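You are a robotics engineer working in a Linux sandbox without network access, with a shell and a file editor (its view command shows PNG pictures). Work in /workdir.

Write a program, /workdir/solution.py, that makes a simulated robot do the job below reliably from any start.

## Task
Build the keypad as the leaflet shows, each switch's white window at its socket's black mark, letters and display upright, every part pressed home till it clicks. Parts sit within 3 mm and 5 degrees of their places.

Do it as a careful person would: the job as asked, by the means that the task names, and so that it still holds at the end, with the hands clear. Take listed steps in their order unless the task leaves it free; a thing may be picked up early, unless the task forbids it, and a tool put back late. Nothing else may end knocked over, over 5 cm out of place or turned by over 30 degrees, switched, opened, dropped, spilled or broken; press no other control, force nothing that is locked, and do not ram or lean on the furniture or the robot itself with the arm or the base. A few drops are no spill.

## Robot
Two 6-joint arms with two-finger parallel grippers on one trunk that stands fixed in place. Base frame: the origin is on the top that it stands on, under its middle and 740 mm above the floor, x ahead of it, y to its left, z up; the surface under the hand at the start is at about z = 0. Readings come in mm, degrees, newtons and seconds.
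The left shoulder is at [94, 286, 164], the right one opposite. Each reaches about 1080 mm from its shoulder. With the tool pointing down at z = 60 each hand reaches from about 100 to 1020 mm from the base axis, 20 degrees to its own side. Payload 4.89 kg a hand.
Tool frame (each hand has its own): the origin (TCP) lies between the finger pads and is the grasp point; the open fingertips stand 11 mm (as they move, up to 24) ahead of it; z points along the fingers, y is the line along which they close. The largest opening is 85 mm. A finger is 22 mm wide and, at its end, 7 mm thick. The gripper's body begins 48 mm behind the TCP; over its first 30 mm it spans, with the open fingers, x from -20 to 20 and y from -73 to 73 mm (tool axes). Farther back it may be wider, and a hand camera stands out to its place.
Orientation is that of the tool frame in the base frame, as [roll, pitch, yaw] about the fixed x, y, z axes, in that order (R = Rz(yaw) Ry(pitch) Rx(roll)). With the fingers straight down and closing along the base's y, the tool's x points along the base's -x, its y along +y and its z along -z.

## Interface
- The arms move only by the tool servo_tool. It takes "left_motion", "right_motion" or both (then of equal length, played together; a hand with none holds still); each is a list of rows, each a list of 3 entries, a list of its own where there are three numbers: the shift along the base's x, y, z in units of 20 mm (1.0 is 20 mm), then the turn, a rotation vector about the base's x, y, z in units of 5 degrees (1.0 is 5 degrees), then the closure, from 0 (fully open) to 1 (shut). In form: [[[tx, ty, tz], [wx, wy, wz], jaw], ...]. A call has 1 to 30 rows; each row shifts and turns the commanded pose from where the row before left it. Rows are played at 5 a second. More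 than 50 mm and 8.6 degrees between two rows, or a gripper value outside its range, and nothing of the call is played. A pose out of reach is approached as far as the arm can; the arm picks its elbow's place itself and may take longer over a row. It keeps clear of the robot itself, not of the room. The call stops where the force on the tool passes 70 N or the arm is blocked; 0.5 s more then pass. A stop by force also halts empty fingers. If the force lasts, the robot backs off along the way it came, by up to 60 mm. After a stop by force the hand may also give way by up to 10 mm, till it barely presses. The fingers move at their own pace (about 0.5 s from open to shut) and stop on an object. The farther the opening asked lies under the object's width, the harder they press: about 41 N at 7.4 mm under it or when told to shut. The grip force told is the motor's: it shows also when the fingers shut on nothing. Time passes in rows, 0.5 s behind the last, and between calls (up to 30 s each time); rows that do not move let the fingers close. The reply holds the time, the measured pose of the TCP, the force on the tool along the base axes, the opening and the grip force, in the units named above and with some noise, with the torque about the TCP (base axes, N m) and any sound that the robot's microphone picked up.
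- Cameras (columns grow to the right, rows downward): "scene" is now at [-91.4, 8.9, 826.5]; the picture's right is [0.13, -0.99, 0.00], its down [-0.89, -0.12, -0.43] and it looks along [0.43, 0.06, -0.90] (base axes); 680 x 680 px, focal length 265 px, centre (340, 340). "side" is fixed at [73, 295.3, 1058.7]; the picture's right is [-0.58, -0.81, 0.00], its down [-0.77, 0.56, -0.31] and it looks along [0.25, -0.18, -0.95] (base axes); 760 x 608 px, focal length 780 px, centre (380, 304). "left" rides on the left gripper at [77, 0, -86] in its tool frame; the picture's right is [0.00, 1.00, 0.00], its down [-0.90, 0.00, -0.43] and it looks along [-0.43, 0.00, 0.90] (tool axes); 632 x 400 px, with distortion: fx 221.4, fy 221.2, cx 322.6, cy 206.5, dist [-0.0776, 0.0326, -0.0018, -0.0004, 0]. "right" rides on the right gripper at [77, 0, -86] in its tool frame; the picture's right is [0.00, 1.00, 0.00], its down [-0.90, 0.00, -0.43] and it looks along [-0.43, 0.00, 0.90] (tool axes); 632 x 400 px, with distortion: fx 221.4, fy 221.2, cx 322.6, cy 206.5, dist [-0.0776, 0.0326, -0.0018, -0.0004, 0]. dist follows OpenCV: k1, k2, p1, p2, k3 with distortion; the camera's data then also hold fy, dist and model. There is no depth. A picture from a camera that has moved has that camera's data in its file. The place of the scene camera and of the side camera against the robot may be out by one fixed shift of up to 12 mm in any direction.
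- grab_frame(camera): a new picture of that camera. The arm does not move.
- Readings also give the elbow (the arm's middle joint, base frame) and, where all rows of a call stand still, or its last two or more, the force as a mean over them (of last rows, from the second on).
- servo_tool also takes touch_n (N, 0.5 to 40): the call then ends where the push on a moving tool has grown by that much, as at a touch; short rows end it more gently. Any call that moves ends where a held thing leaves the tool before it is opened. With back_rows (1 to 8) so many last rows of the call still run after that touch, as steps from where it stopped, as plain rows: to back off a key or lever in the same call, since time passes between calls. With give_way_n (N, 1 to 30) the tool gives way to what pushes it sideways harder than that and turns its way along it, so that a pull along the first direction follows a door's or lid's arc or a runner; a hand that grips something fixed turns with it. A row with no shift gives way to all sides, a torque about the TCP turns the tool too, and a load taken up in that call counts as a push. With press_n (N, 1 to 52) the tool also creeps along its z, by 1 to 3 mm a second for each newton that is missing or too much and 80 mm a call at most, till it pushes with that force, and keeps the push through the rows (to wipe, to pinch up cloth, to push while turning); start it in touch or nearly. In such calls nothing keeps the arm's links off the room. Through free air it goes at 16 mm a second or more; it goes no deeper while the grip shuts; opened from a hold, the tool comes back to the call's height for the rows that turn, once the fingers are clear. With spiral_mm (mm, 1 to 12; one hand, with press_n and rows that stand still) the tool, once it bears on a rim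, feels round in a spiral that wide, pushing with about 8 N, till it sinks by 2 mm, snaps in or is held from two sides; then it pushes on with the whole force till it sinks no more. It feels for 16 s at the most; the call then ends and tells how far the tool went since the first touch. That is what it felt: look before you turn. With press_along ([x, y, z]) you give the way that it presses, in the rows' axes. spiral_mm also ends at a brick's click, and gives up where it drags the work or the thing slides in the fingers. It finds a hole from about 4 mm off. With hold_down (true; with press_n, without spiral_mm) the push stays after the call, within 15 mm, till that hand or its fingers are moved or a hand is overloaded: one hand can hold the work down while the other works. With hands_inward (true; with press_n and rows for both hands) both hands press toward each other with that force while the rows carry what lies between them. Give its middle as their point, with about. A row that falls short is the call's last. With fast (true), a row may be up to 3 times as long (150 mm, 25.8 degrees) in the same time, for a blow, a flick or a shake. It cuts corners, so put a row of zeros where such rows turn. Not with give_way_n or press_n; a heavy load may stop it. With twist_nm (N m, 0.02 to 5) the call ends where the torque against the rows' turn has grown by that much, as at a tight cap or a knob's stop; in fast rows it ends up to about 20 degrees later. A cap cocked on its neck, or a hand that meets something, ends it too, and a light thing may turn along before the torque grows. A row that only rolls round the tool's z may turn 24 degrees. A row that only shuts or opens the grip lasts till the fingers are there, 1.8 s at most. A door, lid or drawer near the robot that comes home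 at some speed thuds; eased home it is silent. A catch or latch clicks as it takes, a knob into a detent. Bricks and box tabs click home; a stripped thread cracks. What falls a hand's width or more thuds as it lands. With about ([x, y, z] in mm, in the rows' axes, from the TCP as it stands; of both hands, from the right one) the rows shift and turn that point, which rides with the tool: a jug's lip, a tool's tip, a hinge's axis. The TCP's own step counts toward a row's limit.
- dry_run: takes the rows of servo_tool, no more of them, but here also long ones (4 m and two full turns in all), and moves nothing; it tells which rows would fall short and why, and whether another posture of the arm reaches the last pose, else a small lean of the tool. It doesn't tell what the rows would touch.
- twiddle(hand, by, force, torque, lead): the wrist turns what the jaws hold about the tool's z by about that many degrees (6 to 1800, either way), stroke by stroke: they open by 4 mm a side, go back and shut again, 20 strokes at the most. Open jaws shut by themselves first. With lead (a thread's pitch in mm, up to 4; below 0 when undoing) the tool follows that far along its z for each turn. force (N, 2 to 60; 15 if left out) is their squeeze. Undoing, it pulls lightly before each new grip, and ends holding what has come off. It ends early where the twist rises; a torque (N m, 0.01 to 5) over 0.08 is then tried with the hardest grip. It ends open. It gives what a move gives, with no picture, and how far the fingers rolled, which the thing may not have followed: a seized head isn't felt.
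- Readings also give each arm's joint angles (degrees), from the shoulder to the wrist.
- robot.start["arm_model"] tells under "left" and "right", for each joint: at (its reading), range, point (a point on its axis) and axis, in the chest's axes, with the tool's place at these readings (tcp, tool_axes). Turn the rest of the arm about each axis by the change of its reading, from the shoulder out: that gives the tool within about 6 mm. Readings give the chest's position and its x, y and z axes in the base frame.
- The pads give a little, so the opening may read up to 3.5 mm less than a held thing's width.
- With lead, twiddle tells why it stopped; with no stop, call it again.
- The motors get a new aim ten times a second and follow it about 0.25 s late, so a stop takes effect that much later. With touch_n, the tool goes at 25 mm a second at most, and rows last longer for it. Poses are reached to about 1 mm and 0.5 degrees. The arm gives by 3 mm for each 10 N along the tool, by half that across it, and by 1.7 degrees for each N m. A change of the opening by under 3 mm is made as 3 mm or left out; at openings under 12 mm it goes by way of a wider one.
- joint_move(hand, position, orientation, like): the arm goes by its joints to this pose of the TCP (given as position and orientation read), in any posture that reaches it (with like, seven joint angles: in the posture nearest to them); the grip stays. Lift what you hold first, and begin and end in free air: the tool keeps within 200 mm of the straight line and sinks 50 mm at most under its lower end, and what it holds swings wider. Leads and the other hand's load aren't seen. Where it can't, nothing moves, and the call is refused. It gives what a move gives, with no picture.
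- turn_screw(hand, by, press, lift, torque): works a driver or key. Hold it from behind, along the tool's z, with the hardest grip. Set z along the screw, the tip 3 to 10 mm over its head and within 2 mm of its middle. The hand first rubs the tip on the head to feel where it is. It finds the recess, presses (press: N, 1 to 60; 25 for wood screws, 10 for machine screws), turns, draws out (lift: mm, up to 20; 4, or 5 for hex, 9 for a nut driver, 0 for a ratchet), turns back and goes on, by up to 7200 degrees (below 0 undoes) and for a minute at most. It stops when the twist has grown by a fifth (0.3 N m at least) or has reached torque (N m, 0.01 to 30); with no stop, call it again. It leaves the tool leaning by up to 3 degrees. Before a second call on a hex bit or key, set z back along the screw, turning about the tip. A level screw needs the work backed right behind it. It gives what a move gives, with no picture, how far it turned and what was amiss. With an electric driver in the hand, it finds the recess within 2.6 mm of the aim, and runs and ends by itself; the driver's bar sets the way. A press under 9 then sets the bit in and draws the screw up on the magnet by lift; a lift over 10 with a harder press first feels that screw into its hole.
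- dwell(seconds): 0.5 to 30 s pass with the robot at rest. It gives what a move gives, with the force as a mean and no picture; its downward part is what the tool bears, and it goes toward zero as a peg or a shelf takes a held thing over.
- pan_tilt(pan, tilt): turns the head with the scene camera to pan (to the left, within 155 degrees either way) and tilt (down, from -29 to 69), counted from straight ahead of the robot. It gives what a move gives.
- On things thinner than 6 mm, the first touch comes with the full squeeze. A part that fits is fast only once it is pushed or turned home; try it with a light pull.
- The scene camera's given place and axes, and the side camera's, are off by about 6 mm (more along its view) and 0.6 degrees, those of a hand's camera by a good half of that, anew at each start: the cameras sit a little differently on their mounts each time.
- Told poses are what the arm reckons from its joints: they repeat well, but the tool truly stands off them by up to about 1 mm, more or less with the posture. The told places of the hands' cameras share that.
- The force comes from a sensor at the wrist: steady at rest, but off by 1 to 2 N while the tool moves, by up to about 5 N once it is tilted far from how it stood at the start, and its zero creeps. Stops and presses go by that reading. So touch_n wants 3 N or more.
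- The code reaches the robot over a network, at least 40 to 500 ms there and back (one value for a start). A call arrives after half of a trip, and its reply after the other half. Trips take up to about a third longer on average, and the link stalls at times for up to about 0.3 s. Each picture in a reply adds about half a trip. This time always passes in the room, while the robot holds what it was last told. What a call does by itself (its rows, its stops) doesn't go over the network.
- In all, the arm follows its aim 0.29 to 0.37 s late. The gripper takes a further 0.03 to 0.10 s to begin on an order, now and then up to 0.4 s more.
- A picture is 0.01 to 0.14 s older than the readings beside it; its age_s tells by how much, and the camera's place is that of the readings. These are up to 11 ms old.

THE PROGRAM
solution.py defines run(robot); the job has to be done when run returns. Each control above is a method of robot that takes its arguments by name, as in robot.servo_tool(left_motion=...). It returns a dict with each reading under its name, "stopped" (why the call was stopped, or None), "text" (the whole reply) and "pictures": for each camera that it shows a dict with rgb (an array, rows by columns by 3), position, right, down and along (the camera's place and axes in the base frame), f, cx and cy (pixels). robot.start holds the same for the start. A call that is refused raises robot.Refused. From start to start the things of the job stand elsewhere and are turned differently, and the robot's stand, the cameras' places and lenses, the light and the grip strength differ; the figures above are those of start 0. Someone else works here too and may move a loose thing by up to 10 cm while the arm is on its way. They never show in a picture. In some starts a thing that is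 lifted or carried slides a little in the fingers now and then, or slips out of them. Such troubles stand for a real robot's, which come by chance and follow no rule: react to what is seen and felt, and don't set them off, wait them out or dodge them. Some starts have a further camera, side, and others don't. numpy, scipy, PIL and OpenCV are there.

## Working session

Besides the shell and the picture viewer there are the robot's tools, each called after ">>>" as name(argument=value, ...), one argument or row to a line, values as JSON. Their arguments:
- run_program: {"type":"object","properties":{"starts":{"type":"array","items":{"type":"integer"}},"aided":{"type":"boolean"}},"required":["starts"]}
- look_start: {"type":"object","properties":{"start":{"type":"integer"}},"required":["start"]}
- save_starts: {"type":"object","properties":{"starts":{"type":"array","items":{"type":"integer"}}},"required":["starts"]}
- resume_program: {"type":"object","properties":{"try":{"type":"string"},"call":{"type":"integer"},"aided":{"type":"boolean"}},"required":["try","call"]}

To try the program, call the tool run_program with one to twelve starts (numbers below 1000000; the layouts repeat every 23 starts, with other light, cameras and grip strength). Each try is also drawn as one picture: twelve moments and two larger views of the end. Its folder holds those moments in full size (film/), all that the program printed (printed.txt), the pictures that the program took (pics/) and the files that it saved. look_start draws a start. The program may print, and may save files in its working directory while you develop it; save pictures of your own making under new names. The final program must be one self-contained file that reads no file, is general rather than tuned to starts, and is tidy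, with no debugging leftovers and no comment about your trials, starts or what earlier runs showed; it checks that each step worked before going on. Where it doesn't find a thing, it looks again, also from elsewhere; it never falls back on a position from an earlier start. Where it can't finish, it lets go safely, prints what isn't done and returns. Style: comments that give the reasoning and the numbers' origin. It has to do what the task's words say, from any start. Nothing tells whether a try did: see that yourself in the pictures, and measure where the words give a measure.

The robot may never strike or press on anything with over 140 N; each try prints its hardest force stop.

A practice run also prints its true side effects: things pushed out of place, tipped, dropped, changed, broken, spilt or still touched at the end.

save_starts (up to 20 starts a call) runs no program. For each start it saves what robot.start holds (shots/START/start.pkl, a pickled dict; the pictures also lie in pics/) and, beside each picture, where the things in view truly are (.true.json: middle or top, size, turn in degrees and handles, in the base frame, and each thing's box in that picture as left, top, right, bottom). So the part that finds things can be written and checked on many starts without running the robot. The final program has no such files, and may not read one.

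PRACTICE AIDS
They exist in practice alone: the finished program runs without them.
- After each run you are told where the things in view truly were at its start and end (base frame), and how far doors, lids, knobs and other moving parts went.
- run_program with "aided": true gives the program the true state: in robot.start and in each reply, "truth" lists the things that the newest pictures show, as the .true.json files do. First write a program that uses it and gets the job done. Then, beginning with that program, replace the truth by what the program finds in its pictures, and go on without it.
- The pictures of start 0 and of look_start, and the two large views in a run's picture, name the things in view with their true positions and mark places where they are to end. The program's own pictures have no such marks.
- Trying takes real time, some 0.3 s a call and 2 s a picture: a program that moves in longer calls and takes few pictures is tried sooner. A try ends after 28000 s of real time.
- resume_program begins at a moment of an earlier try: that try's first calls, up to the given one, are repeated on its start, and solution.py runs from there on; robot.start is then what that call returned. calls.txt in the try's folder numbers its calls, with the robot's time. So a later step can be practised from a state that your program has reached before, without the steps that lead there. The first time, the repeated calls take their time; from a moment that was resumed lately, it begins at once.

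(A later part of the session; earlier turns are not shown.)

```bash
cd /workdir; cat src/90_job.py
```

```text
# ------------------------------------------------------------------------- the job

TOUCH = 5.0             # N; the wrist's reading is off by up to 2 N while it moves
HELD_PUSH = 30.0        # N; from about there on a part slides up between the pads
HARDEST_PUSH = 56.0     # N; push fits take up to 45 N, and the robot stops itself at 70
GIVE = 0.4              # mm that the arm yields for each newton of a push


class Job:
    """Builds the keypad a part at a time; a step that fails is undone and begun anew."""

    def __init__(self, robot):
        self.room = Room()
        self.hands = Hands(robot, self.room)
        self.scout, self.planner = Scout(self.hands), Planner(self.hands)
        self.shape = self.hold = None       # of the part in the hand
        self.doubted = []                   # steps whose cap has been taken off again to be looked at

    def build(self):
        self.scout.clear_the_view()
        for _ in range(3):
            try:
                self.scout.look_round()
                break
            except Setback as setback:
                print(f"looking round: {setback}")
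                say("SETBACK0", setback)  # dev
        else:
            raise DeadEnd("the bench could not be surveyed")
        for step in STEPS:
            self.fit(step)
            self.room.fitted.append(step)

    def fit(self, step):
        """Fits a part. Only a snap that was heard, and then the part seen in its place, count."""
        hands, scout = self.hands, self.scout
        hands.snapped, scout.last_seen, presses = False, None, 0
        for _ in range(16):
            try:
                say("==", step.name, "t", hands.reply["time_s"])  # dev
                spot = scout.find(step)
                if self.is_in_place(spot, step) and (hands.snapped or presses < 2):
                    say("  AT HOME", hands.snapped)  # dev
                    self.room.spots.remove(spot)
                    if hands.snapped:
                        return
                else:
                    rest = self.pick(spot, step)
                    if rest is not None:
                        self.set_down(step.colour, rest)
                        continue
                    presses = 0
                    self.insert(step)
                if not hands.snapped:
                    presses += 1
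                    self.press_with_tips(step)
                view = hands.picture(hands.active)
                if not shows_colour(view, scout.white[view.hand], step, self.room.home(step)):
                    say("  after", shows_colour.share)  # dev
                    raise Setback("it is not to be seen in its place")
                say("  after", shows_colour.share)  # dev
                return
            except Setback as setback:
                print(f"{step.name}: {setback}")
                say("SETBACK", setback)  # dev
                self.recover(step)
        raise DeadEnd(f"{step.name} could not be fitted")

    def is_in_place(self, spot, step):
        shift, turn = change(self.room.home(step), spot.frame)
        return norm(shift) < 3.5 and tilt_of(spot.frame) < 8 and (step.shape.round or norm(turn) < 10)

    def recover(self, step):
        """Gets the hand up and empty again."""
        hands, hand = self.hands, self.hands.active
        self.scout.last_seen = apply(hands.tool(hand), (0, 0, fingertip(0))) * [1, 1, 0]
        for _ in range(3):
            try:
                if not self.is_holding():
                    self.forget_part()
                elif hands.snapped:         # it is fast, and would take the case along
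                    self.let_go()
                hands.shift(hand, UP * max(0, 85 - hands.tool(hand)[2, 3]), step=8)
                if self.is_holding():
                    frame = hands.tool(hand) @ self.hold
                    frame[:3, 3] -= apply(frame, self.shape.middle)
                    self.set_down(step.colour, moved(frame, -self.shape.lowest(frame) * UP))
                self.forget_part()
                return hands.grip(hand, AJAR)
            except Setback as setback:
                print(f"{step.name}: {setback}")
                say("SETBACK2", setback)  # dev
        raise DeadEnd(f"{step.name} could not be set down")

    # -- taking and setting down

    def is_holding(self):
        return self.hold is not None and self.hands.width(self.hands.active) > 8

    def forget_part(self):
        self.shape = self.hold = self.hands.load[self.hands.active] = None

    def check_grip(self):
        if not self.is_holding():
            raise Setback("it slipped out of the fingers")

    def go_to_gate(self, hand, tools):
        """Goes to the gate of the first of the poses that the arm can get to; gives its number."""
        for number, tool in enumerate(itertools.islice(tools, 6)):
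            if legs := self.hands.plan(hand, gate(tool), beyond=[tool]):
                self.hands.follow(hand, legs)
                return number
        raise Setback("the arm has no way there")

    def pick(self, spot, step):
        """Takes up a part in the best way that the arm agrees to.

        Gives the pose to set it down in, or None if it can be fitted as it is held.
        """
        hands, shape = self.hands, spot.shape
        for grasp in itertools.islice(self.planner.grasps(spot, step), 10):
            hand, tool = grasp.hand, spot.frame @ inv(grasp.hold)
            hands.use(hand)
            spot.failed.append(tool)
            if legs := hands.plan(hand, gate(tool), beyond=[tool]):
                break
        else:
            raise Setback("the fingers have no room round it")
        say("  grasp", hand, posture_of(hand, tool).round(), "width", grasp.width, "rest", None if grasp.rest is None else tilt_of(grasp.rest))  # dev
        hands.follow(hand, legs)
        hands.grip(hand, grasp.width + 2 * FINGER_PLAY)

        # A last look from the gate: it may have been moved, and the arm errs differently in each posture.
        view = hands.picture(hand)
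        self.scout.note(view)
        frame, unexplained = track([view], shape, spot.frame, (1.5, 1.5, 0, 0, 0, 0 if shape.round else 3))
        say("  pre", *change(spot.frame, frame), "un", unexplained)  # dev
        _DBG.append((view.index, shape, frame))  # dev
        tool = frame @ inv(grasp.hold)
        if unexplained > 0.3 or norm(change(spot.frame, frame)[0]) > 3.5:
            raise Setback("it is no longer where it was")
        if self.planner.room_for(hand, [tool], hands.width(hand), self.room.boxes(but=spot))[0] < -1.5:
            raise Setback("something is in the fingers' way")
        hands.settle(hand, moved(tool, 18 * UP), 0.4)
        # Round a switch in its tray the fingertips end on the tray's top, a millimetre or so early.
        if not hands.slide(hand, tool, step=3, touch_n=TOUCH) and hands.tool(hand)[2, 3] > tool[2, 3] + 2.2:
            raise Setback("a finger met something")
        say("  at", *change(tool, hands.tool(hand)), hands.force(hand))  # dev
        hands.grip(hand, grasp.width - 2)       # met gently first, then with the whole grip
        hands.grip(hand, 0)
        say("  width", hands.width(hand), hands.reply[hand + "_grip_force"], hands.force(hand))  # dev
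        if not -4.5 < hands.width(hand) - grasp.width < 1.5:     # the pads give by up to 3.5 mm
            hands.grip(hand, grasp.width + 2 * FINGER_PLAY)
            raise Setback("the fingers did not close on it squarely")
        # The pads have centred and squared it; along the fingers it is where it was.
        hold = grasp.hold.copy()
        hold[[0, 2], 3] = (inv(hands.tool(hand)) @ frame)[[0, 2], 3]
        self.shape, self.hold, hands.load[hand], hands.snapped = shape, hold, apply(hold, shape.middle), False
        if spot in self.room.spots:
            self.room.spots.remove(spot)
        self.log_hold(hands.picture(hand))  # dev
        hands.shift(hand, 8 * UP, step=3, still=0)
        hands.slide(hand, gate(tool), step=10)
        self.check_grip()
        self.log_hold(hands.picture(hand))  # dev
        return grasp.rest

    def log_hold(self, view):  # dev
        if not self.is_holding(): return  # dev
        before = view.tool @ self.hold  # dev
        half = self.hands.width(view.hand) / 2 - 1  # dev
        window = view.project(apply(view.tool, block(-40, 40, -half, half, fingertip(2 * half))))  # dev
        frame, unexplained = track([view], self.shape, before, (1.5, 0, 0, 0, 0, 0), view.tool, window)  # dev
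        hold = inv(view.tool) @ frame  # dev
        say("  hold", apply(hold, self.shape.middle) - apply(self.hold, self.shape.middle), self.hands.width(view.hand), "un", unexplained)  # dev
        _DBG.append((view.index, self.shape, before))  # dev

    def let_go(self):
        """Opens the fingers a little and draws them up."""
        hands, hand = self.hands, self.hands.active
        hands.grip(hand, hands.width(hand) + 2 * FINGER_PLAY)
        self.forget_part()
        hands.shift(hand, 40 * UP, step=8)
        hands.asked[hand] = AJAR

    def set_down(self, colour, rest):
        """Puts the part on a free piece of the bench, in the pose rest but for place and yaw."""
        hands, hand, shape = self.hands, self.hands.active, self.shape
        for _ in range(3):
            rests = self.planner.resting_poses(hand, shape, self.hold, rest, hands.tool(hand)[:3, 3])[::3]
            frame = rests[self.go_to_gate(hand, (r @ inv(self.hold) for r in rests))]
            self.check_grip()
            view = hands.picture(hand)
            self.log_hold(view)  # dev
            self.scout.note(view)
            if min(box.distance(frame[:3, 3]) for box in self.room.boxes()) > 25:
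                break
        else:
            raise Setback("there is no free place for it")
        tool = frame @ inv(self.hold)
        hands.settle(hand, moved(tool, 8 * UP), 1)
        hands.slide(hand, moved(tool, -5 * UP), step=1, touch_n=TOUCH - 1.5)
        say("  down", *change(tool, hands.tool(hand)), hands.force(hand), hands.reply["stopped"])  # dev
        self.room.spots.append(Spot(colour, apply(frame, shape.middle), shape))
        self.scout.last_seen = frame[:3, 3]
        self.let_go()

    # -- fitting

    def come_over(self, hand, tools, width):
        """Goes to the gate of the best of some tool poses in the case's frame, and measures the case from there.

        Gives that pose in the base frame.
        """
        for _ in range(3):
            within_reach = self.planner.on_case(hand, tools, width)
            tool = within_reach[self.go_to_gate(hand, (self.room.case @ tool for tool in within_reach))]
            view = self.hands.picture(hand)
            self.log_hold(view)  # dev
            if self.scout.measure_case(view):
                return self.room.case @ tool
            self.scout.find_case(hand)
        raise Setback("the case cannot be made out")

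    def press(self, most):
        """Pushes straight down in steps of 5 N till there is a snap, something slides, or the force is most.

        The arm yields sideways as it pushes, which would drag the case, so that is steered against.
        Ends with the push taken off, and tells whether something slid.
        """
        hands, hand = self.hands, self.hands.active
        unloaded, start = hands.force(hand), hands.tool(hand)[:3, 3]
        asked, force, slid = np.zeros(3), np.zeros(3), False
        while force[2] < most and not hands.snapped and not slid and asked[2] > -GIVE * most - 6:
            height, shift = hands.tool(hand)[2, 3], np.r_[0.15 * force[:2], -2.0]
            if not hands.shift(hand, shift):
                return True
            asked += shift
            # Under 10 N a part is only finding its way down a chamfer.
            slid = force[2] > 10 and height - hands.tool(hand)[2, 3] > 0.8
            force = hands.force(hand) - unloaded
            say("    push", hands.tool(hand)[:3, 3] - start, force, hands.width(hand), hands.snapped)  # dev
        hands.shift(hand, hands.tool(hand)[:3, 3] - start - asked)
        return slid

    def feel_down(self, goal, rim):
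        """Lowers the hand toward goal from over a rim till it touches; gives its height over goal."""
        hands, hand = self.hands, self.hands.active
        if hands.tool(hand)[2, 3] < goal[2, 3] + rim + 5:
            hands.shift(hand, (goal[2, 3] + rim + 7 - hands.tool(hand)[2, 3]) * UP, step=4)
        hands.settle(hand, moved(goal, (rim + 2.5) * UP))
        hands.slide(hand, moved(goal, -4 * UP), step=1, touch_n=TOUCH)
        say("  touch", *change(goal, hands.tool(hand)), hands.force(hand))  # dev
        return hands.tool(hand)[2, 3] - goal[2, 3]

    def find_seat(self, seat, aim):
        """Gets the held part down into its place, trying the likeliest spot that no miss has ruled out.

        Vision errs by about 0.5 mm along the fingers' width and 0.3 mm across; the place takes a
        part that comes within some 0.8 mm. Heights err by up to 1.5 mm, and by more if the part has
        slid, so where a height leaves doubt the rim itself is felt, with a miss on purpose.
        """
        hands, hand = self.hands, self.hands.active
        offsets = grid(np.arange(-5, 5.1, 0.2), np.arange(-3, 3.1, 0.2), 0)
        chances = (1 + ((offsets[..., :2] / [1.2, 0.7]) ** 2).sum(-1)) ** -2
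        axes, depth, rim = level(0, 0, 0, yaw_of(aim)), seat.rim - seat.rest, None
        for _ in range(12):
            offset = offsets.reshape(-1, 3)[cv2.blur(chances, (7, 7)).argmax()]
            height = self.feel_down(moved(aim, apply(axes, offset)), rim or seat.rim)
            reached = apply(inv(axes), change(aim, hands.tool(hand))[0])
            if rim and rim - depth / 2 < height < rim - 0.5:        # on the chamfer: a nudge may see it down
                self.press(7)
                height = hands.tool(hand)[2, 3] - aim[2, 3]
            say("  tried", offset[:2], reached[:2], "h", height)  # dev
            self.check_grip()
            if hands.snapped or height < (rim - depth / 2 if rim else seat.rim - max(depth / 2, 1.5)):
                return
            if rim is None:
                rim = self.feel_down(moved(aim, apply(axes, (0, 3.5, 0))), max(height, seat.rim))
                say("  rim", rim)  # dev
                if height < rim - 0.5:
                    continue
            chances *= 1 - 0.9 * np.exp(-(((offsets - reached)[..., :2] / 0.8) ** 4).sum(-1))
        raise Setback("it does not go into its place")

    def insert(self, step):
        """Puts the held part in its place, presses it as hard as the grip allows, and lets go."""
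        hands, hand = self.hands, self.hands.active
        aim = self.come_over(hand, fitting_tools(step, self.hold), hands.width(hand))
        self.check_grip()
        self.find_seat(SEATS[step.shape.kind], aim)
        slid = not hands.snapped and self.press(HELD_PUSH)
        say("  RESULT", hands.snapped, slid)  # dev
        if slid and not hands.snapped and step.shape.letter in ("H", "S") and step not in self.doubted:
            self.doubted.append(step)       # a cap that is the wrong way round sinks without a snap
            raise Setback("it did not click, and may be upside down")
        self.let_go()

    def press_with_tips(self, step):
        """Presses a part home with the shut fingers' tips, which unlike the pads cannot slide on it."""
        hands, seat = self.hands, SEATS[step.shape.kind]
        for lean, hand in itertools.product((0, 10, -10), (hands.active, OTHER[hands.active])):
            if self.planner.on_case(hand, tools := pressing_tools(step, lean), 0):
                break
        hands.use(hand)
        goal = self.come_over(hand, tools, 0)
        hands.grip(hand, 0)
        if -2 < self.feel_down(goal, seat.rim) < seat.rest + 2.5:
            for _ in range(2):
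                if not hands.snapped:
                    self.press(HARDEST_PUSH)
        hands.slide(hand, gate(goal), step=8)
        hands.grip(hand, AJAR)
        say("  RESULT2", hands.snapped)  # dev
        if not hands.snapped:
            raise Setback("it did not click")

    def withdraw(self):
        """Leaves the hands empty and clear of the bench, whatever went before."""
        hands, hand = self.hands, self.hands.active
        if self.is_holding():
            hands.shift(hand, -hands.tool(hand)[2, 3] * UP, step=4, touch_n=TOUCH)
            self.let_go()
        if hand:
            hands.park(hand)


def run(robot):
    job = Job(robot)
    for stage in (job.build, job.withdraw):
        try:
            stage()
        except (Setback, DeadEnd) as trouble:
            print(f"Stopped: {trouble}.")
            say("STOPPED", trouble)  # dev
    left = [step.name for step in STEPS[len(job.room.fitted):]]
    print(f"Not fitted: {', '.join(left)}." if left else "The keypad is built; every part clicked home.")
```

```bash
cd /workdir; cat src/50_hands.py src/60_parts.py
```

```text
# ---------------------------------------------------------------------- the hands

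PARKED = np.array([-145.0, 380, 330, 0, 90, 0])     # swung back, its shoulder clear of the work
AJAR = 30.0                                         # the opening of an empty hand on its way
TRAVEL_FLOOR = 30.0                                 # over any loose part, known or not
TRAVEL_SPARE = 12.0                                 # a moving arm strays from its line


class Hands:
    """Moves one arm at a time, the other being parked, and takes the pictures.

    Every move starts from the measured pose, so errors of the commanded one never add up.
    """

    def __init__(self, robot, room):
        self.robot, self.room, self.reply = robot, room, robot.start
        self.asked = dict.fromkeys(HANDS, AJAR)
        self.mount = dict.fromkeys(HANDS, np.eye(4))
        self.bias = dict.fromkeys(HANDS, np.zeros(3))
        self.gaps = dict.fromkeys(HANDS, np.diag([0.3, 0.3, 0.3, 0.05, 0])[:4])     # see tool_of
        self.load = dict.fromkeys(HANDS)        # a held part's middle, in the tool frame
        self.snapped = False                    # whether a snap has been heard
        self.active = None
        self.random = np.random.default_rng(0)

    def tool(self, hand):
        turn = Rotation.from_euler("xyz", self.reply[hand + "_orientation"], degrees=True)
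        return pose(self.reply[hand + "_position"] + self.bias[hand], turn.as_rotvec(degrees=True))

    def posture(self, hand):
        return posture_of(hand, self.tool(hand))

    def width(self, hand):
        return min(self.reply[hand + "_grip_width"], WIDEST)

    def force(self, hand):
        return np.array(self.reply[hand + "_ft_force"], float)

    def rows(self, hand, path):
        steps = [change(a, b) for a, b in zip([self.tool(hand), *path], path)]
        return [[(shift / 20).tolist(), (turn / 5).tolist(), 1 - self.asked[hand] / WIDEST] for shift, turn in steps]

    def call(self, control, **arguments):
        """Uses one of the robot's controls, and listens for a part that snaps home."""
        try:
            reply = getattr(self.robot, control)(**arguments)
        except self.robot.Refused as refusal:
            raise Setback(f"{control} was refused: {refusal}") from refusal
        self.snapped |= any(line.startswith("heard") and "snap" in line for line in reply["text"].splitlines())
        return reply

    def send(self, hand, rows, **options):
        """Plays rows as they are; False if they were stopped or fell short."""
        self.reply = self.call("servo_tool", **{hand + "_motion": rows}, **options)
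        lines = self.reply["text"].splitlines()  # dev
        if self.reply["stopped"] and "as much as was asked" not in self.reply["stopped"] or "out of reach" in self.reply["text"]: say("    stop:", self.reply["stopped"], [l[:200] for l in lines if "out of reach" in l])  # dev
        return not self.reply["stopped"] and "out of reach" not in self.reply["text"]

    def play(self, hand, path, still=1, **options):
        """Goes through the poses, a row each, or more where they lie too far apart for one."""
        path = [tool for a, b in zip([self.tool(hand), *path], path) for tool in line(a, b, 48, 8.4)]
        rows = self.rows(hand, path + path[-1:] * still)
        return all(self.send(hand, rows[first:first + 30], **options) for first in range(0, len(rows), 30))

    def slide(self, hand, goal, step=15.0, still=1, **options):
        """Goes to a pose in a straight line."""
        return self.play(hand, line(self.tool(hand), goal, step, 6), still, **options)

    def shift(self, hand, by, step=15.0, still=1, **options):
        return self.slide(hand, moved(self.tool(hand), by), step, still, **options)

    def grip(self, hand, opening):
        self.asked[hand] = float(opening)
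        self.play(hand, [self.tool(hand)], still=2)

    def settle(self, hand, goal, within=0.25):
        """Comes down to a near pose exactly. The joints ignore steps under 1 mm, so corrections go by way of a bob."""
        self.slide(hand, goal)
        for _ in range(3):
            shift, turn = change(self.tool(hand), goal)
            if norm(shift[:2]) < within and abs(shift[2]) < 3 * within and norm(turn) < 0.4:
                break
            self.play(hand, [moved(goal, height * UP) for height in (6, 6, 3, 1, 0)])

    # -- ways through free air

    def room_at(self, hand, postures, opening=None, floor=TRAVEL_FLOOR, boxes=None, loaded=True):
        """clearance() among the things in the room; the other arm counts as parked once work has begun."""
        other = OTHER[hand]
        standing = arm_boxes(other, PARKED if self.active else self.posture(other), self.width(other))
        boxes = self.room.boxes() if boxes is None else boxes
        opening = self.width(hand) if opening is None else opening
        return clearance(hand, postures, opening, boxes + standing, floor, self.load[hand] if loaded else None)

    def route(self, hand, end, spare):
        """Postures from here to end with straight, clear ways between them, or None."""
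        start = self.posture(hand)
        at_ends = self.room_at(hand, [start, end])

        def is_clear(a, b):
            way = np.linspace(a, b, int(norm((b - a) * POSTURE_MM) / 20) + 2)
            from_ends = norm((way[:, None] - [start, end]) * POSTURE_MM, axis=-1)
            needed = np.minimum(spare, (at_ends - 1.5 + 0.1 * from_ends).min(1))    # tight ends are eased away from
            return all(np.all(self.room_at(hand, way[k::4]) >= needed[k::4]) for k in (2, 0, 1, 3) if k < len(way))

        def raised(posture, height):
            return np.r_[posture[:2], max(height, posture[2]), posture[3:]]

        def detours():
            yield []
            for height in (90, 130, 200, 290, 380):
                yield [raised(start, height), raised(end, height)]
            for spread in np.linspace(0.1, 1, 250):
                ahead, height = self.random.uniform((200, 70), (650, 380))
                ways = [p + spread * self.random.uniform(size=6) * ([p[0], ahead, height, 0, 90, p[5]] - p)
                        + spread * self.random.normal(size=6) * [12, 0, 0, 0, 0, 25] for p in (start, end)]
                yield ways[:1] + [np.r_[(start[0] + end[0]) / 2, ahead, height, 0, 90, (start[5] + end[5]) / 2]] * (
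                    self.random.uniform() < 0.5) + ways[1:]

        if at_ends[1] < -1:
            return None
        for vias in detours():
            postures = [start, *vias, end]
            if all(is_clear(a, b) for a, b in zip(postures, postures[1:])):
                for k in range(len(vias), 0, -1):
                    if is_clear(postures[k - 1], postures[k + 1]):
                        del postures[k]
                return postures
        return None

    def legs(self, hand, postures):
        """The poses of each straight way, a row apart: 45 mm and 8 degrees, less when low."""
        legs = []
        for a, b in zip(postures, postures[1:]):
            tools = Skeleton(hand, np.linspace(a, b, 9)).tools
            stride = 45 if min(a[2], b[2]) > 110 else 30
            rows = max(max(norm(shift) / stride, norm(turn) / 8) for shift, turn in map(change, tools, tools[1:]))
            legs.append(list(Skeleton(hand, np.linspace(a, b, int(8 * rows) + 2)[1:]).tools))
        return legs

    def plan(self, hand, goal, beyond=()):
        """Legs to goal that the robot agrees to, with the poses beyond it, or None."""
        for spare in (TRAVEL_SPARE, 2.5 * TRAVEL_SPARE):
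            postures = self.route(hand, posture_of(hand, goal), spare)
            if postures is None:
                say("    no route", hand, self.posture(hand).round(), posture_of(hand, goal).round(), self.room_at(hand, [self.posture(hand), posture_of(hand, goal)]))  # dev
                break
            legs = self.legs(hand, postures)
            skip = sum(map(len, legs)) // (28 - len(legs) - len(beyond)) + 1
            path = [tool for leg in legs for tool in leg[::-skip][::-1]] + list(beyond)
            answer = self.call("dry_run", **{hand + "_motion": self.rows(hand, path)})
            if "fall short" not in answer["text"]:
                return legs
            say("    dry run:", len(path), answer["text"][:200], posture_of(hand, goal).round(), self.room_at(hand, [posture_of(hand, goal)]))  # dev
        return None

    def follow(self, hand, legs):
        for leg in legs:
            self.play(hand, leg, still=int(leg is legs[-1]))
            if self.reply["stopped"] or norm(change(self.tool(hand), leg[-1])[0]) > 8:
                raise Setback(f"the {hand} arm did not get there ({self.reply['stopped'] or 'out of reach'})")

    def go(self, hand, goal):
        legs = self.plan(hand, goal)
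        if legs is None:
            raise Setback(f"the {hand} arm has no clear way")
        self.follow(hand, legs)

    def park(self, hand):
        if norm((self.posture(hand) - PARKED) * POSTURE_MM) > 50:
            self.go(hand, Skeleton(hand, PARKED).tools[0])

    def use(self, hand):
        if self.active:
            self.park(self.active if self.active != hand else OTHER[hand])
        self.active = hand

    # -- looking

    def picture(self, camera):
        picture = self.call("grab_frame", camera=camera)["pictures"][camera]
        arms = [box for hand in HANDS for box in arm_boxes(hand, self.posture(hand), self.width(hand))]
        if camera not in HANDS:
            return View(picture, blockers=arms)
        lens = apply(self.tool(camera), LENS)
        if self.load[camera] is not None:
            arms.append(Box(self.tool(camera) @ pose(self.load[camera]), (8, 0, 0), 15))
        view = View(picture, self.mount[camera], [box for box in arms if box.distance(lens) > 8], camera)
        view.tool = self.tool_of(view)
        return view

    def tool_of(self, view):
        """The tool's pose that goes with a hand camera's.

        The tool's readings differ from it by a steady fraction of a millimetre, and the camera may be
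        set forward along its axis. Both are fitted to all pictures so far; the first rows of gaps
        say that both are likely small.
        """
        hand, along, tool = view.hand, view.told[:3, 2], view.told @ inv(CAMERA)
        gaps = np.vstack([self.gaps[hand], np.c_[np.eye(3), along, tool[:3, 3] - self.reply[hand + "_position"]]])
        fit = np.linalg.lstsq(gaps[:, :4], gaps[:, 4], rcond=None)[0]
        self.gaps[hand], self.bias[hand] = gaps, fit[:3]
        return moved(tool, -fit[3] * along)

    def viewpoints(self, hand, point, distance, lean, avoid, off_axis):
        """Free tool poses from which the hand's camera sees a point, each with its room, the best first.

        lean is the wanted turn of the tool about its y; at 25 the camera looks straight down.
        The point lies off_axis degrees from the tool's z toward the fingers, which begin at 35.
        Directions of view near those in avoid are put last.
        """
        sight = apply(pose(turn=(0, -off_axis, 0)), UP)
        tools, costs = [], []
        for farther, leaning, yaw in itertools.product((1, 1.15, 1.4, 1.8), (0, 20, -20, 40, 60), range(0, 360, 20)):
            tool = level(*point, yaw) @ pose(turn=(0, lean + leaning, 0)) @ FINGERS_DOWN
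            tools.append(tool @ pose(-LENS - farther * distance * sight))
            alike = max([tool[:3, :3] @ sight @ (point - eye) / norm(point - eye) for eye in avoid], default=-1)
            apart = np.degrees(np.arccos(np.clip(alike, -1, 1)))
            costs.append(1000 * (farther - 1) + 8 * abs(leaning) + 15 * max(0, 40 - apart))
        postures = np.array([posture_of(hand, tool) for tool in tools])
        room = self.room_at(hand, postures)
        costs += 0.2 * norm((postures - self.posture(hand)) * POSTURE_MM, axis=1) - 8 * np.minimum(room, 15)
        costs += 8 * np.maximum(postures[:, 0] - 100, 0)        # swung that far, the arm is boxed in by the mast
        around = point + 12 * np.array([[1, 0, 0], [-1, 0, 0], [0, 1, 0], [0, -1, 0]])
        lenses = np.array([apply(tool, LENS) for tool in tools])
        for box in self.room.boxes():       # neighbours may hide its foot; what lies under the point does not
            if box.distance(point) < 80 and not box.hides(point + 50 * UP, point[None] - 20 * UP)[0]:
                costs += 60 * sum(box.hides(foot, lenses) for foot in around - 5 * UP)
        for k in np.argsort(costs):
            if room[k] > 2:
                boxes = self.room.tall_boxes() + arm_boxes(hand, postures[k], 0)[:4]
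                if not any(box.hides(lenses[k], around).any() for box in boxes):
                    yield tools[k], room[k]

    def look(self, point, distance, lean, off_axis, avoid=(), hands=None):
        """A picture of a point, taken by the first of the hands that gets a view of it, or None."""
        point = np.array(point, float)
        for hand in hands or self.nearest_first(point):
            refused = []        # after a refusal only roomier poses are worth asking about
            for tool, room in self.viewpoints(hand, point, distance, lean, avoid, off_axis):
                if len(refused) < 6 and room > min(max(refused, default=0), 10 * len(refused)) + 2:
                    self.use(hand)
                    if legs := self.plan(hand, tool):
                        self.follow(hand, legs)
                        return self.picture(hand)
                    refused.append(room + 3)
        return None

    def nearest_first(self, point):
        """The arm on the point's side comes first; near the middle, the one at work."""
        lead = {"left": 120, "right": -120, None: 0}[self.active]
        return HANDS if point[1] + lead > 0 else HANDS[::-1]


# --------------------------------------------------------------- what the parts look like
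# A part's frame lies under the middle of its foot; y points to a switch's window and to the top of
# any lettering, so a part in its place has the case's axes. Sizes come from close-up pictures.

BODY, LIGHT, DARK, CYAN = range(4)          # paints

# Outlines of the bold sans-serif capitals, 141 units high; a bar sets a hole apart.
LETTERS = {
    "A": "113,0 101,36 47,36 35,0 5,0 56,141 91,141 142,0|74,119 54,58 94,58",
    "D": "139,72 131,33 107,9 71,0 14,0 14,141 65,141 97,137 120,123 134,101"
         "|110,72 107,92 98,106 83,115 64,118 43,118 43,23 68,23 85,26 98,36 107,52",
    "F": "43,118 43,74 115,74 115,52 43,52 43,0 14,0 14,141 118,141 118,118",
    "H": "104.6,0 104.6,60.4 43.2,60.4 43.2,0 13.7,0 13.7,140.9 43.2,140.9 43.2,84.8 104.6,84.8 104.6,140.9 "
         "134.1,140.9 134.1,0",
    "J": "52,-2 33,0 19,8 9,20 3,38 32,42 39,26 53,21 66,27 70,44 70,118 42,118 42,141 100,141 100,45 97,25 87,10 72,1",
    "K": "111,0 61,65 43,51 43,0 14,0 14,141 43,141 43,77 107,141 141,141 81,81 146,0",
    "L": "14,0 14,141 43,141 43,23 119,23 119,0",
    "S": "129,41 125,22 113,9 94,1 68,-2 44,0 26,8 13,20 6,37 34,41 39,32 46,25 69,20 92,25 100,39 96,49 86,55 "
         "62,62 40,68 28,73 20,80 14,90 12,104 16,120 27,133 44,140 69,143 92,141 108,135 119,124 125,108 96,104 "
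         "87,118 68,122 48,118 41,105 44,96 52,90 75,84 104,76 118,68 126,56"}


def block(x0, x1, y0, y1, z):
    return np.array([[x0, y0, z], [x1, y0, z], [x1, y1, z], [x0, y1, z]], float)


def square(width, z):
    return block(-width / 2, width / 2, -width / 2, width / 2, z)


def circle(diameter, z, count=16):
    angles = np.linspace(0, 2 * np.pi, count, endpoint=False)
    return np.c_[diameter / 2 * np.cos(angles), diameter / 2 * np.sin(angles), np.full(count, z)]


def lettering(letter, z):
    """A letter 7.5 mm high, centred on the cap."""
    loops = [np.array([spot.split(",") for spot in loop.split()], float) for loop in LETTERS[letter].split("|")]
    middle = (loops[0].min(0) + loops[0].max(0)) / 2
    return [np.c_[(loop - middle) * 7.5 / 141, np.full(len(loop), z)] for loop in loops]


class Shape:
    """A part as a stack of convex solids with flat faces, and the tilts at which it can lie still."""

    def __init__(self, kind, solids, marks, tilts, round_=False, letter=None):
        """solids: (lower outline, upper outline, paint). marks: (outlines, paint, the solid that bears it)."""
        self.kind, self.tilts, self.round, self.letter = kind, tilts, round_, letter
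        faces = []
        for number, (low, high, paint) in enumerate(solids):
            sides = [np.array([low[k - 1], low[k], high[k], high[k - 1]]) for k in range(len(low))]
            faces += [([face], paint, number) for face in sides + [low[::-1], high]]
        faces += marks
        self.paints, self.solid = (np.array([face[k] for face in faces]) for k in (1, 2))
        self.levels = np.array([[low[0, 2], high[0, 2]] for low, high, _ in solids])
        self.corners = np.concatenate([loop for face in faces for loop in face[0]])
        ends = iter(np.cumsum([0] + [len(loop) for face in faces for loop in face[0]]))
        self.loops = [[slice(start := next(ends), start + len(loop)) for loop in face[0]] for face in faces]
        self.anchors = np.array([face[0][0][0] for face in faces])
        areas = np.array([np.cross(face[0][0], np.roll(face[0][0], -1, 0)).sum(0) for face in faces])
        self.normals = areas * np.where(np.arange(len(faces)) < len(faces) - len(marks), 1,
                                        np.sign((areas * self.anchors).sum(1)))[:, None]
        self.middle = np.array([0, 0, self.corners[:, 2].max() / 2])
        self.half = np.abs(self.corners - self.middle).max(0)
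        self.radius = norm(self.corners - self.middle, axis=1).max()

    def faces_seen(self, eye):
        """The faces turned to an eye (part frame), the farthest solid's first."""
        front = np.flatnonzero(((eye - self.anchors) * self.normals).sum(1) > 0)
        away = np.maximum(self.levels[:, 0] - eye[2], eye[2] - self.levels[:, 1])
        return front[np.argsort(-away[self.solid[front]], kind="stable")]

    def lowest(self, frame):
        return apply(frame, self.corners)[:, 2].min()

    def at_rest(self, middle, yaw, tilt, spin):
        return level(*middle, yaw) @ pose(turn=(0, tilt, 0)) @ level(0, 0, 0, spin) @ pose(-self.middle)


# A switch stands on its thin pin, and falls over easily onto one of its flanks.
SWITCH = Shape("switch",
               [(circle(4, 0, 6), circle(4, 3.4, 6), BODY), (square(13.7, 3.4), square(13.7, 8), BODY),
                (square(15.6, 8), square(15.6, 9), BODY), (square(14.6, 9), square(14, 12.6), BODY),
                (square(14, 12.6), square(12.4, 14.6), BODY), (square(3, 14.6), square(3, 18.1), LIGHT)],
               [([block(-4, 4, 3.6, 6, 14.6)], LIGHT, 4),
                ([np.array([[-4, 7.25, 9.9], [4, 7.25, 9.9], [4, 7.05, 12.6], [-4, 7.05, 12.6]])], LIGHT, 3),
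                ([block(-2.1, 2.1, -0.65, 0.65, 18.2)], LIGHT, 5), ([block(-0.65, 0.65, -2.1, 2.1, 18.2)], LIGHT, 5)],
               (0, 32, 77, 101, 144))
DISPLAY = Shape("display", [(block(-20, 20, -10, 10, 0), block(-20, 20, -10, 10, 12), BODY)],
                [([block(-16.2, 16.2, -7, -4.5, 12)], CYAN, 0), ([block(-15.3, 15.3, -1.3, 4.9, 12)], LIGHT, 0)],
                (0, 90, 180))
KNOB = Shape("knob", [(circle(21.8, 0), circle(21.8, 15), BODY), (circle(21.8, 15), circle(19.8, 16), BODY)],
             [([circle(6.5, 0)[::-1] - [0, 0, 0.01]], DARK, 0)], (0, 90, 180), round_=True)


def cap(letter, paint):
    return Shape("cap", [(square(18, 0), square(16.4, 8), BODY), (square(16.4, 8), square(13.4, 12), BODY)],
                 [(lettering(letter, 12.1), paint, 1), ([square(5, -0.01)], DARK, 0)], (0, 100, 180), letter=letter)


CAPS = {"blue": cap("A", LIGHT), "white": cap("S", DARK), "pink": cap("D", LIGHT), "yellow": cap("F", DARK),
        "green": cap("H", LIGHT), "red": cap("J", LIGHT), "orange": cap("K", DARK), "purple": cap("L", LIGHT)}
HUES = {"red": 3, "orange": 22, "yellow": 42, "green": 122, "teal": 178, "blue": 222, "purple": 268, "pink": 335}
CYAN_HUE = 200


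def shapes_of(colour):
    """The kit's shapes in a colour. The knobs' gold is too near yellow and orange to tell by hue."""
    shapes = [SWITCH] * (colour in HUES) + [KNOB] * (colour in ("yellow", "orange")) + [DISPLAY] * (colour == "black")
    return shapes + ([CAPS[colour]] if colour in CAPS else [])


# How each kind goes in, as felt with the wrist. home: its foot's height over the plate when it has
# clicked. rest: how far over home it stands in its place unpressed. rim: the same if it misses.
# grip: how far up the part the fingertips stay, clear of the plate and the frame. aside: their
# shift toward the case's +x, which keeps the 22 mm wide fingers off the neighbour fitted before.
Seat = namedtuple("Seat", "home rest rim grip aside")
# A switch is held by its flange (8 to 9 mm up), as the tapered housing above rolls out of the pads.
SEATS = {"switch": Seat(-8.0, 1.2, 4.8, 7.4, 1.5), "cap": Seat(6.3, 1.2, 3.7, 3.0, 2.8),
         "display": Seat(0.0, 1.0, 2.7, 5.0, 0.0), "knob": Seat(2.7, 1.2, 10.3, 5.0, 0.0)}

# The leaflet's steps in their order; keys are counted from the left, the display being on top.
Step = namedtuple("Step", "name colour shape at")
STEPS = ([Step(f"the {colour} switch", colour, SWITCH, at) for colour, at in
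          zip(("red", "yellow", "green", "blue", "purple", "orange", "teal", "pink"), SOCKETS)]
         + [Step("the display", "black", DISPLAY, DISPLAY_AT)]
         + [Step(f"the {colour} cap", colour, shape, at) for (colour, shape), at in zip(CAPS.items(), SOCKETS)]
         + [Step(f"the {side} knob", "yellow", KNOB, at) for side, at in zip(HANDS, SHAFTS)])
```

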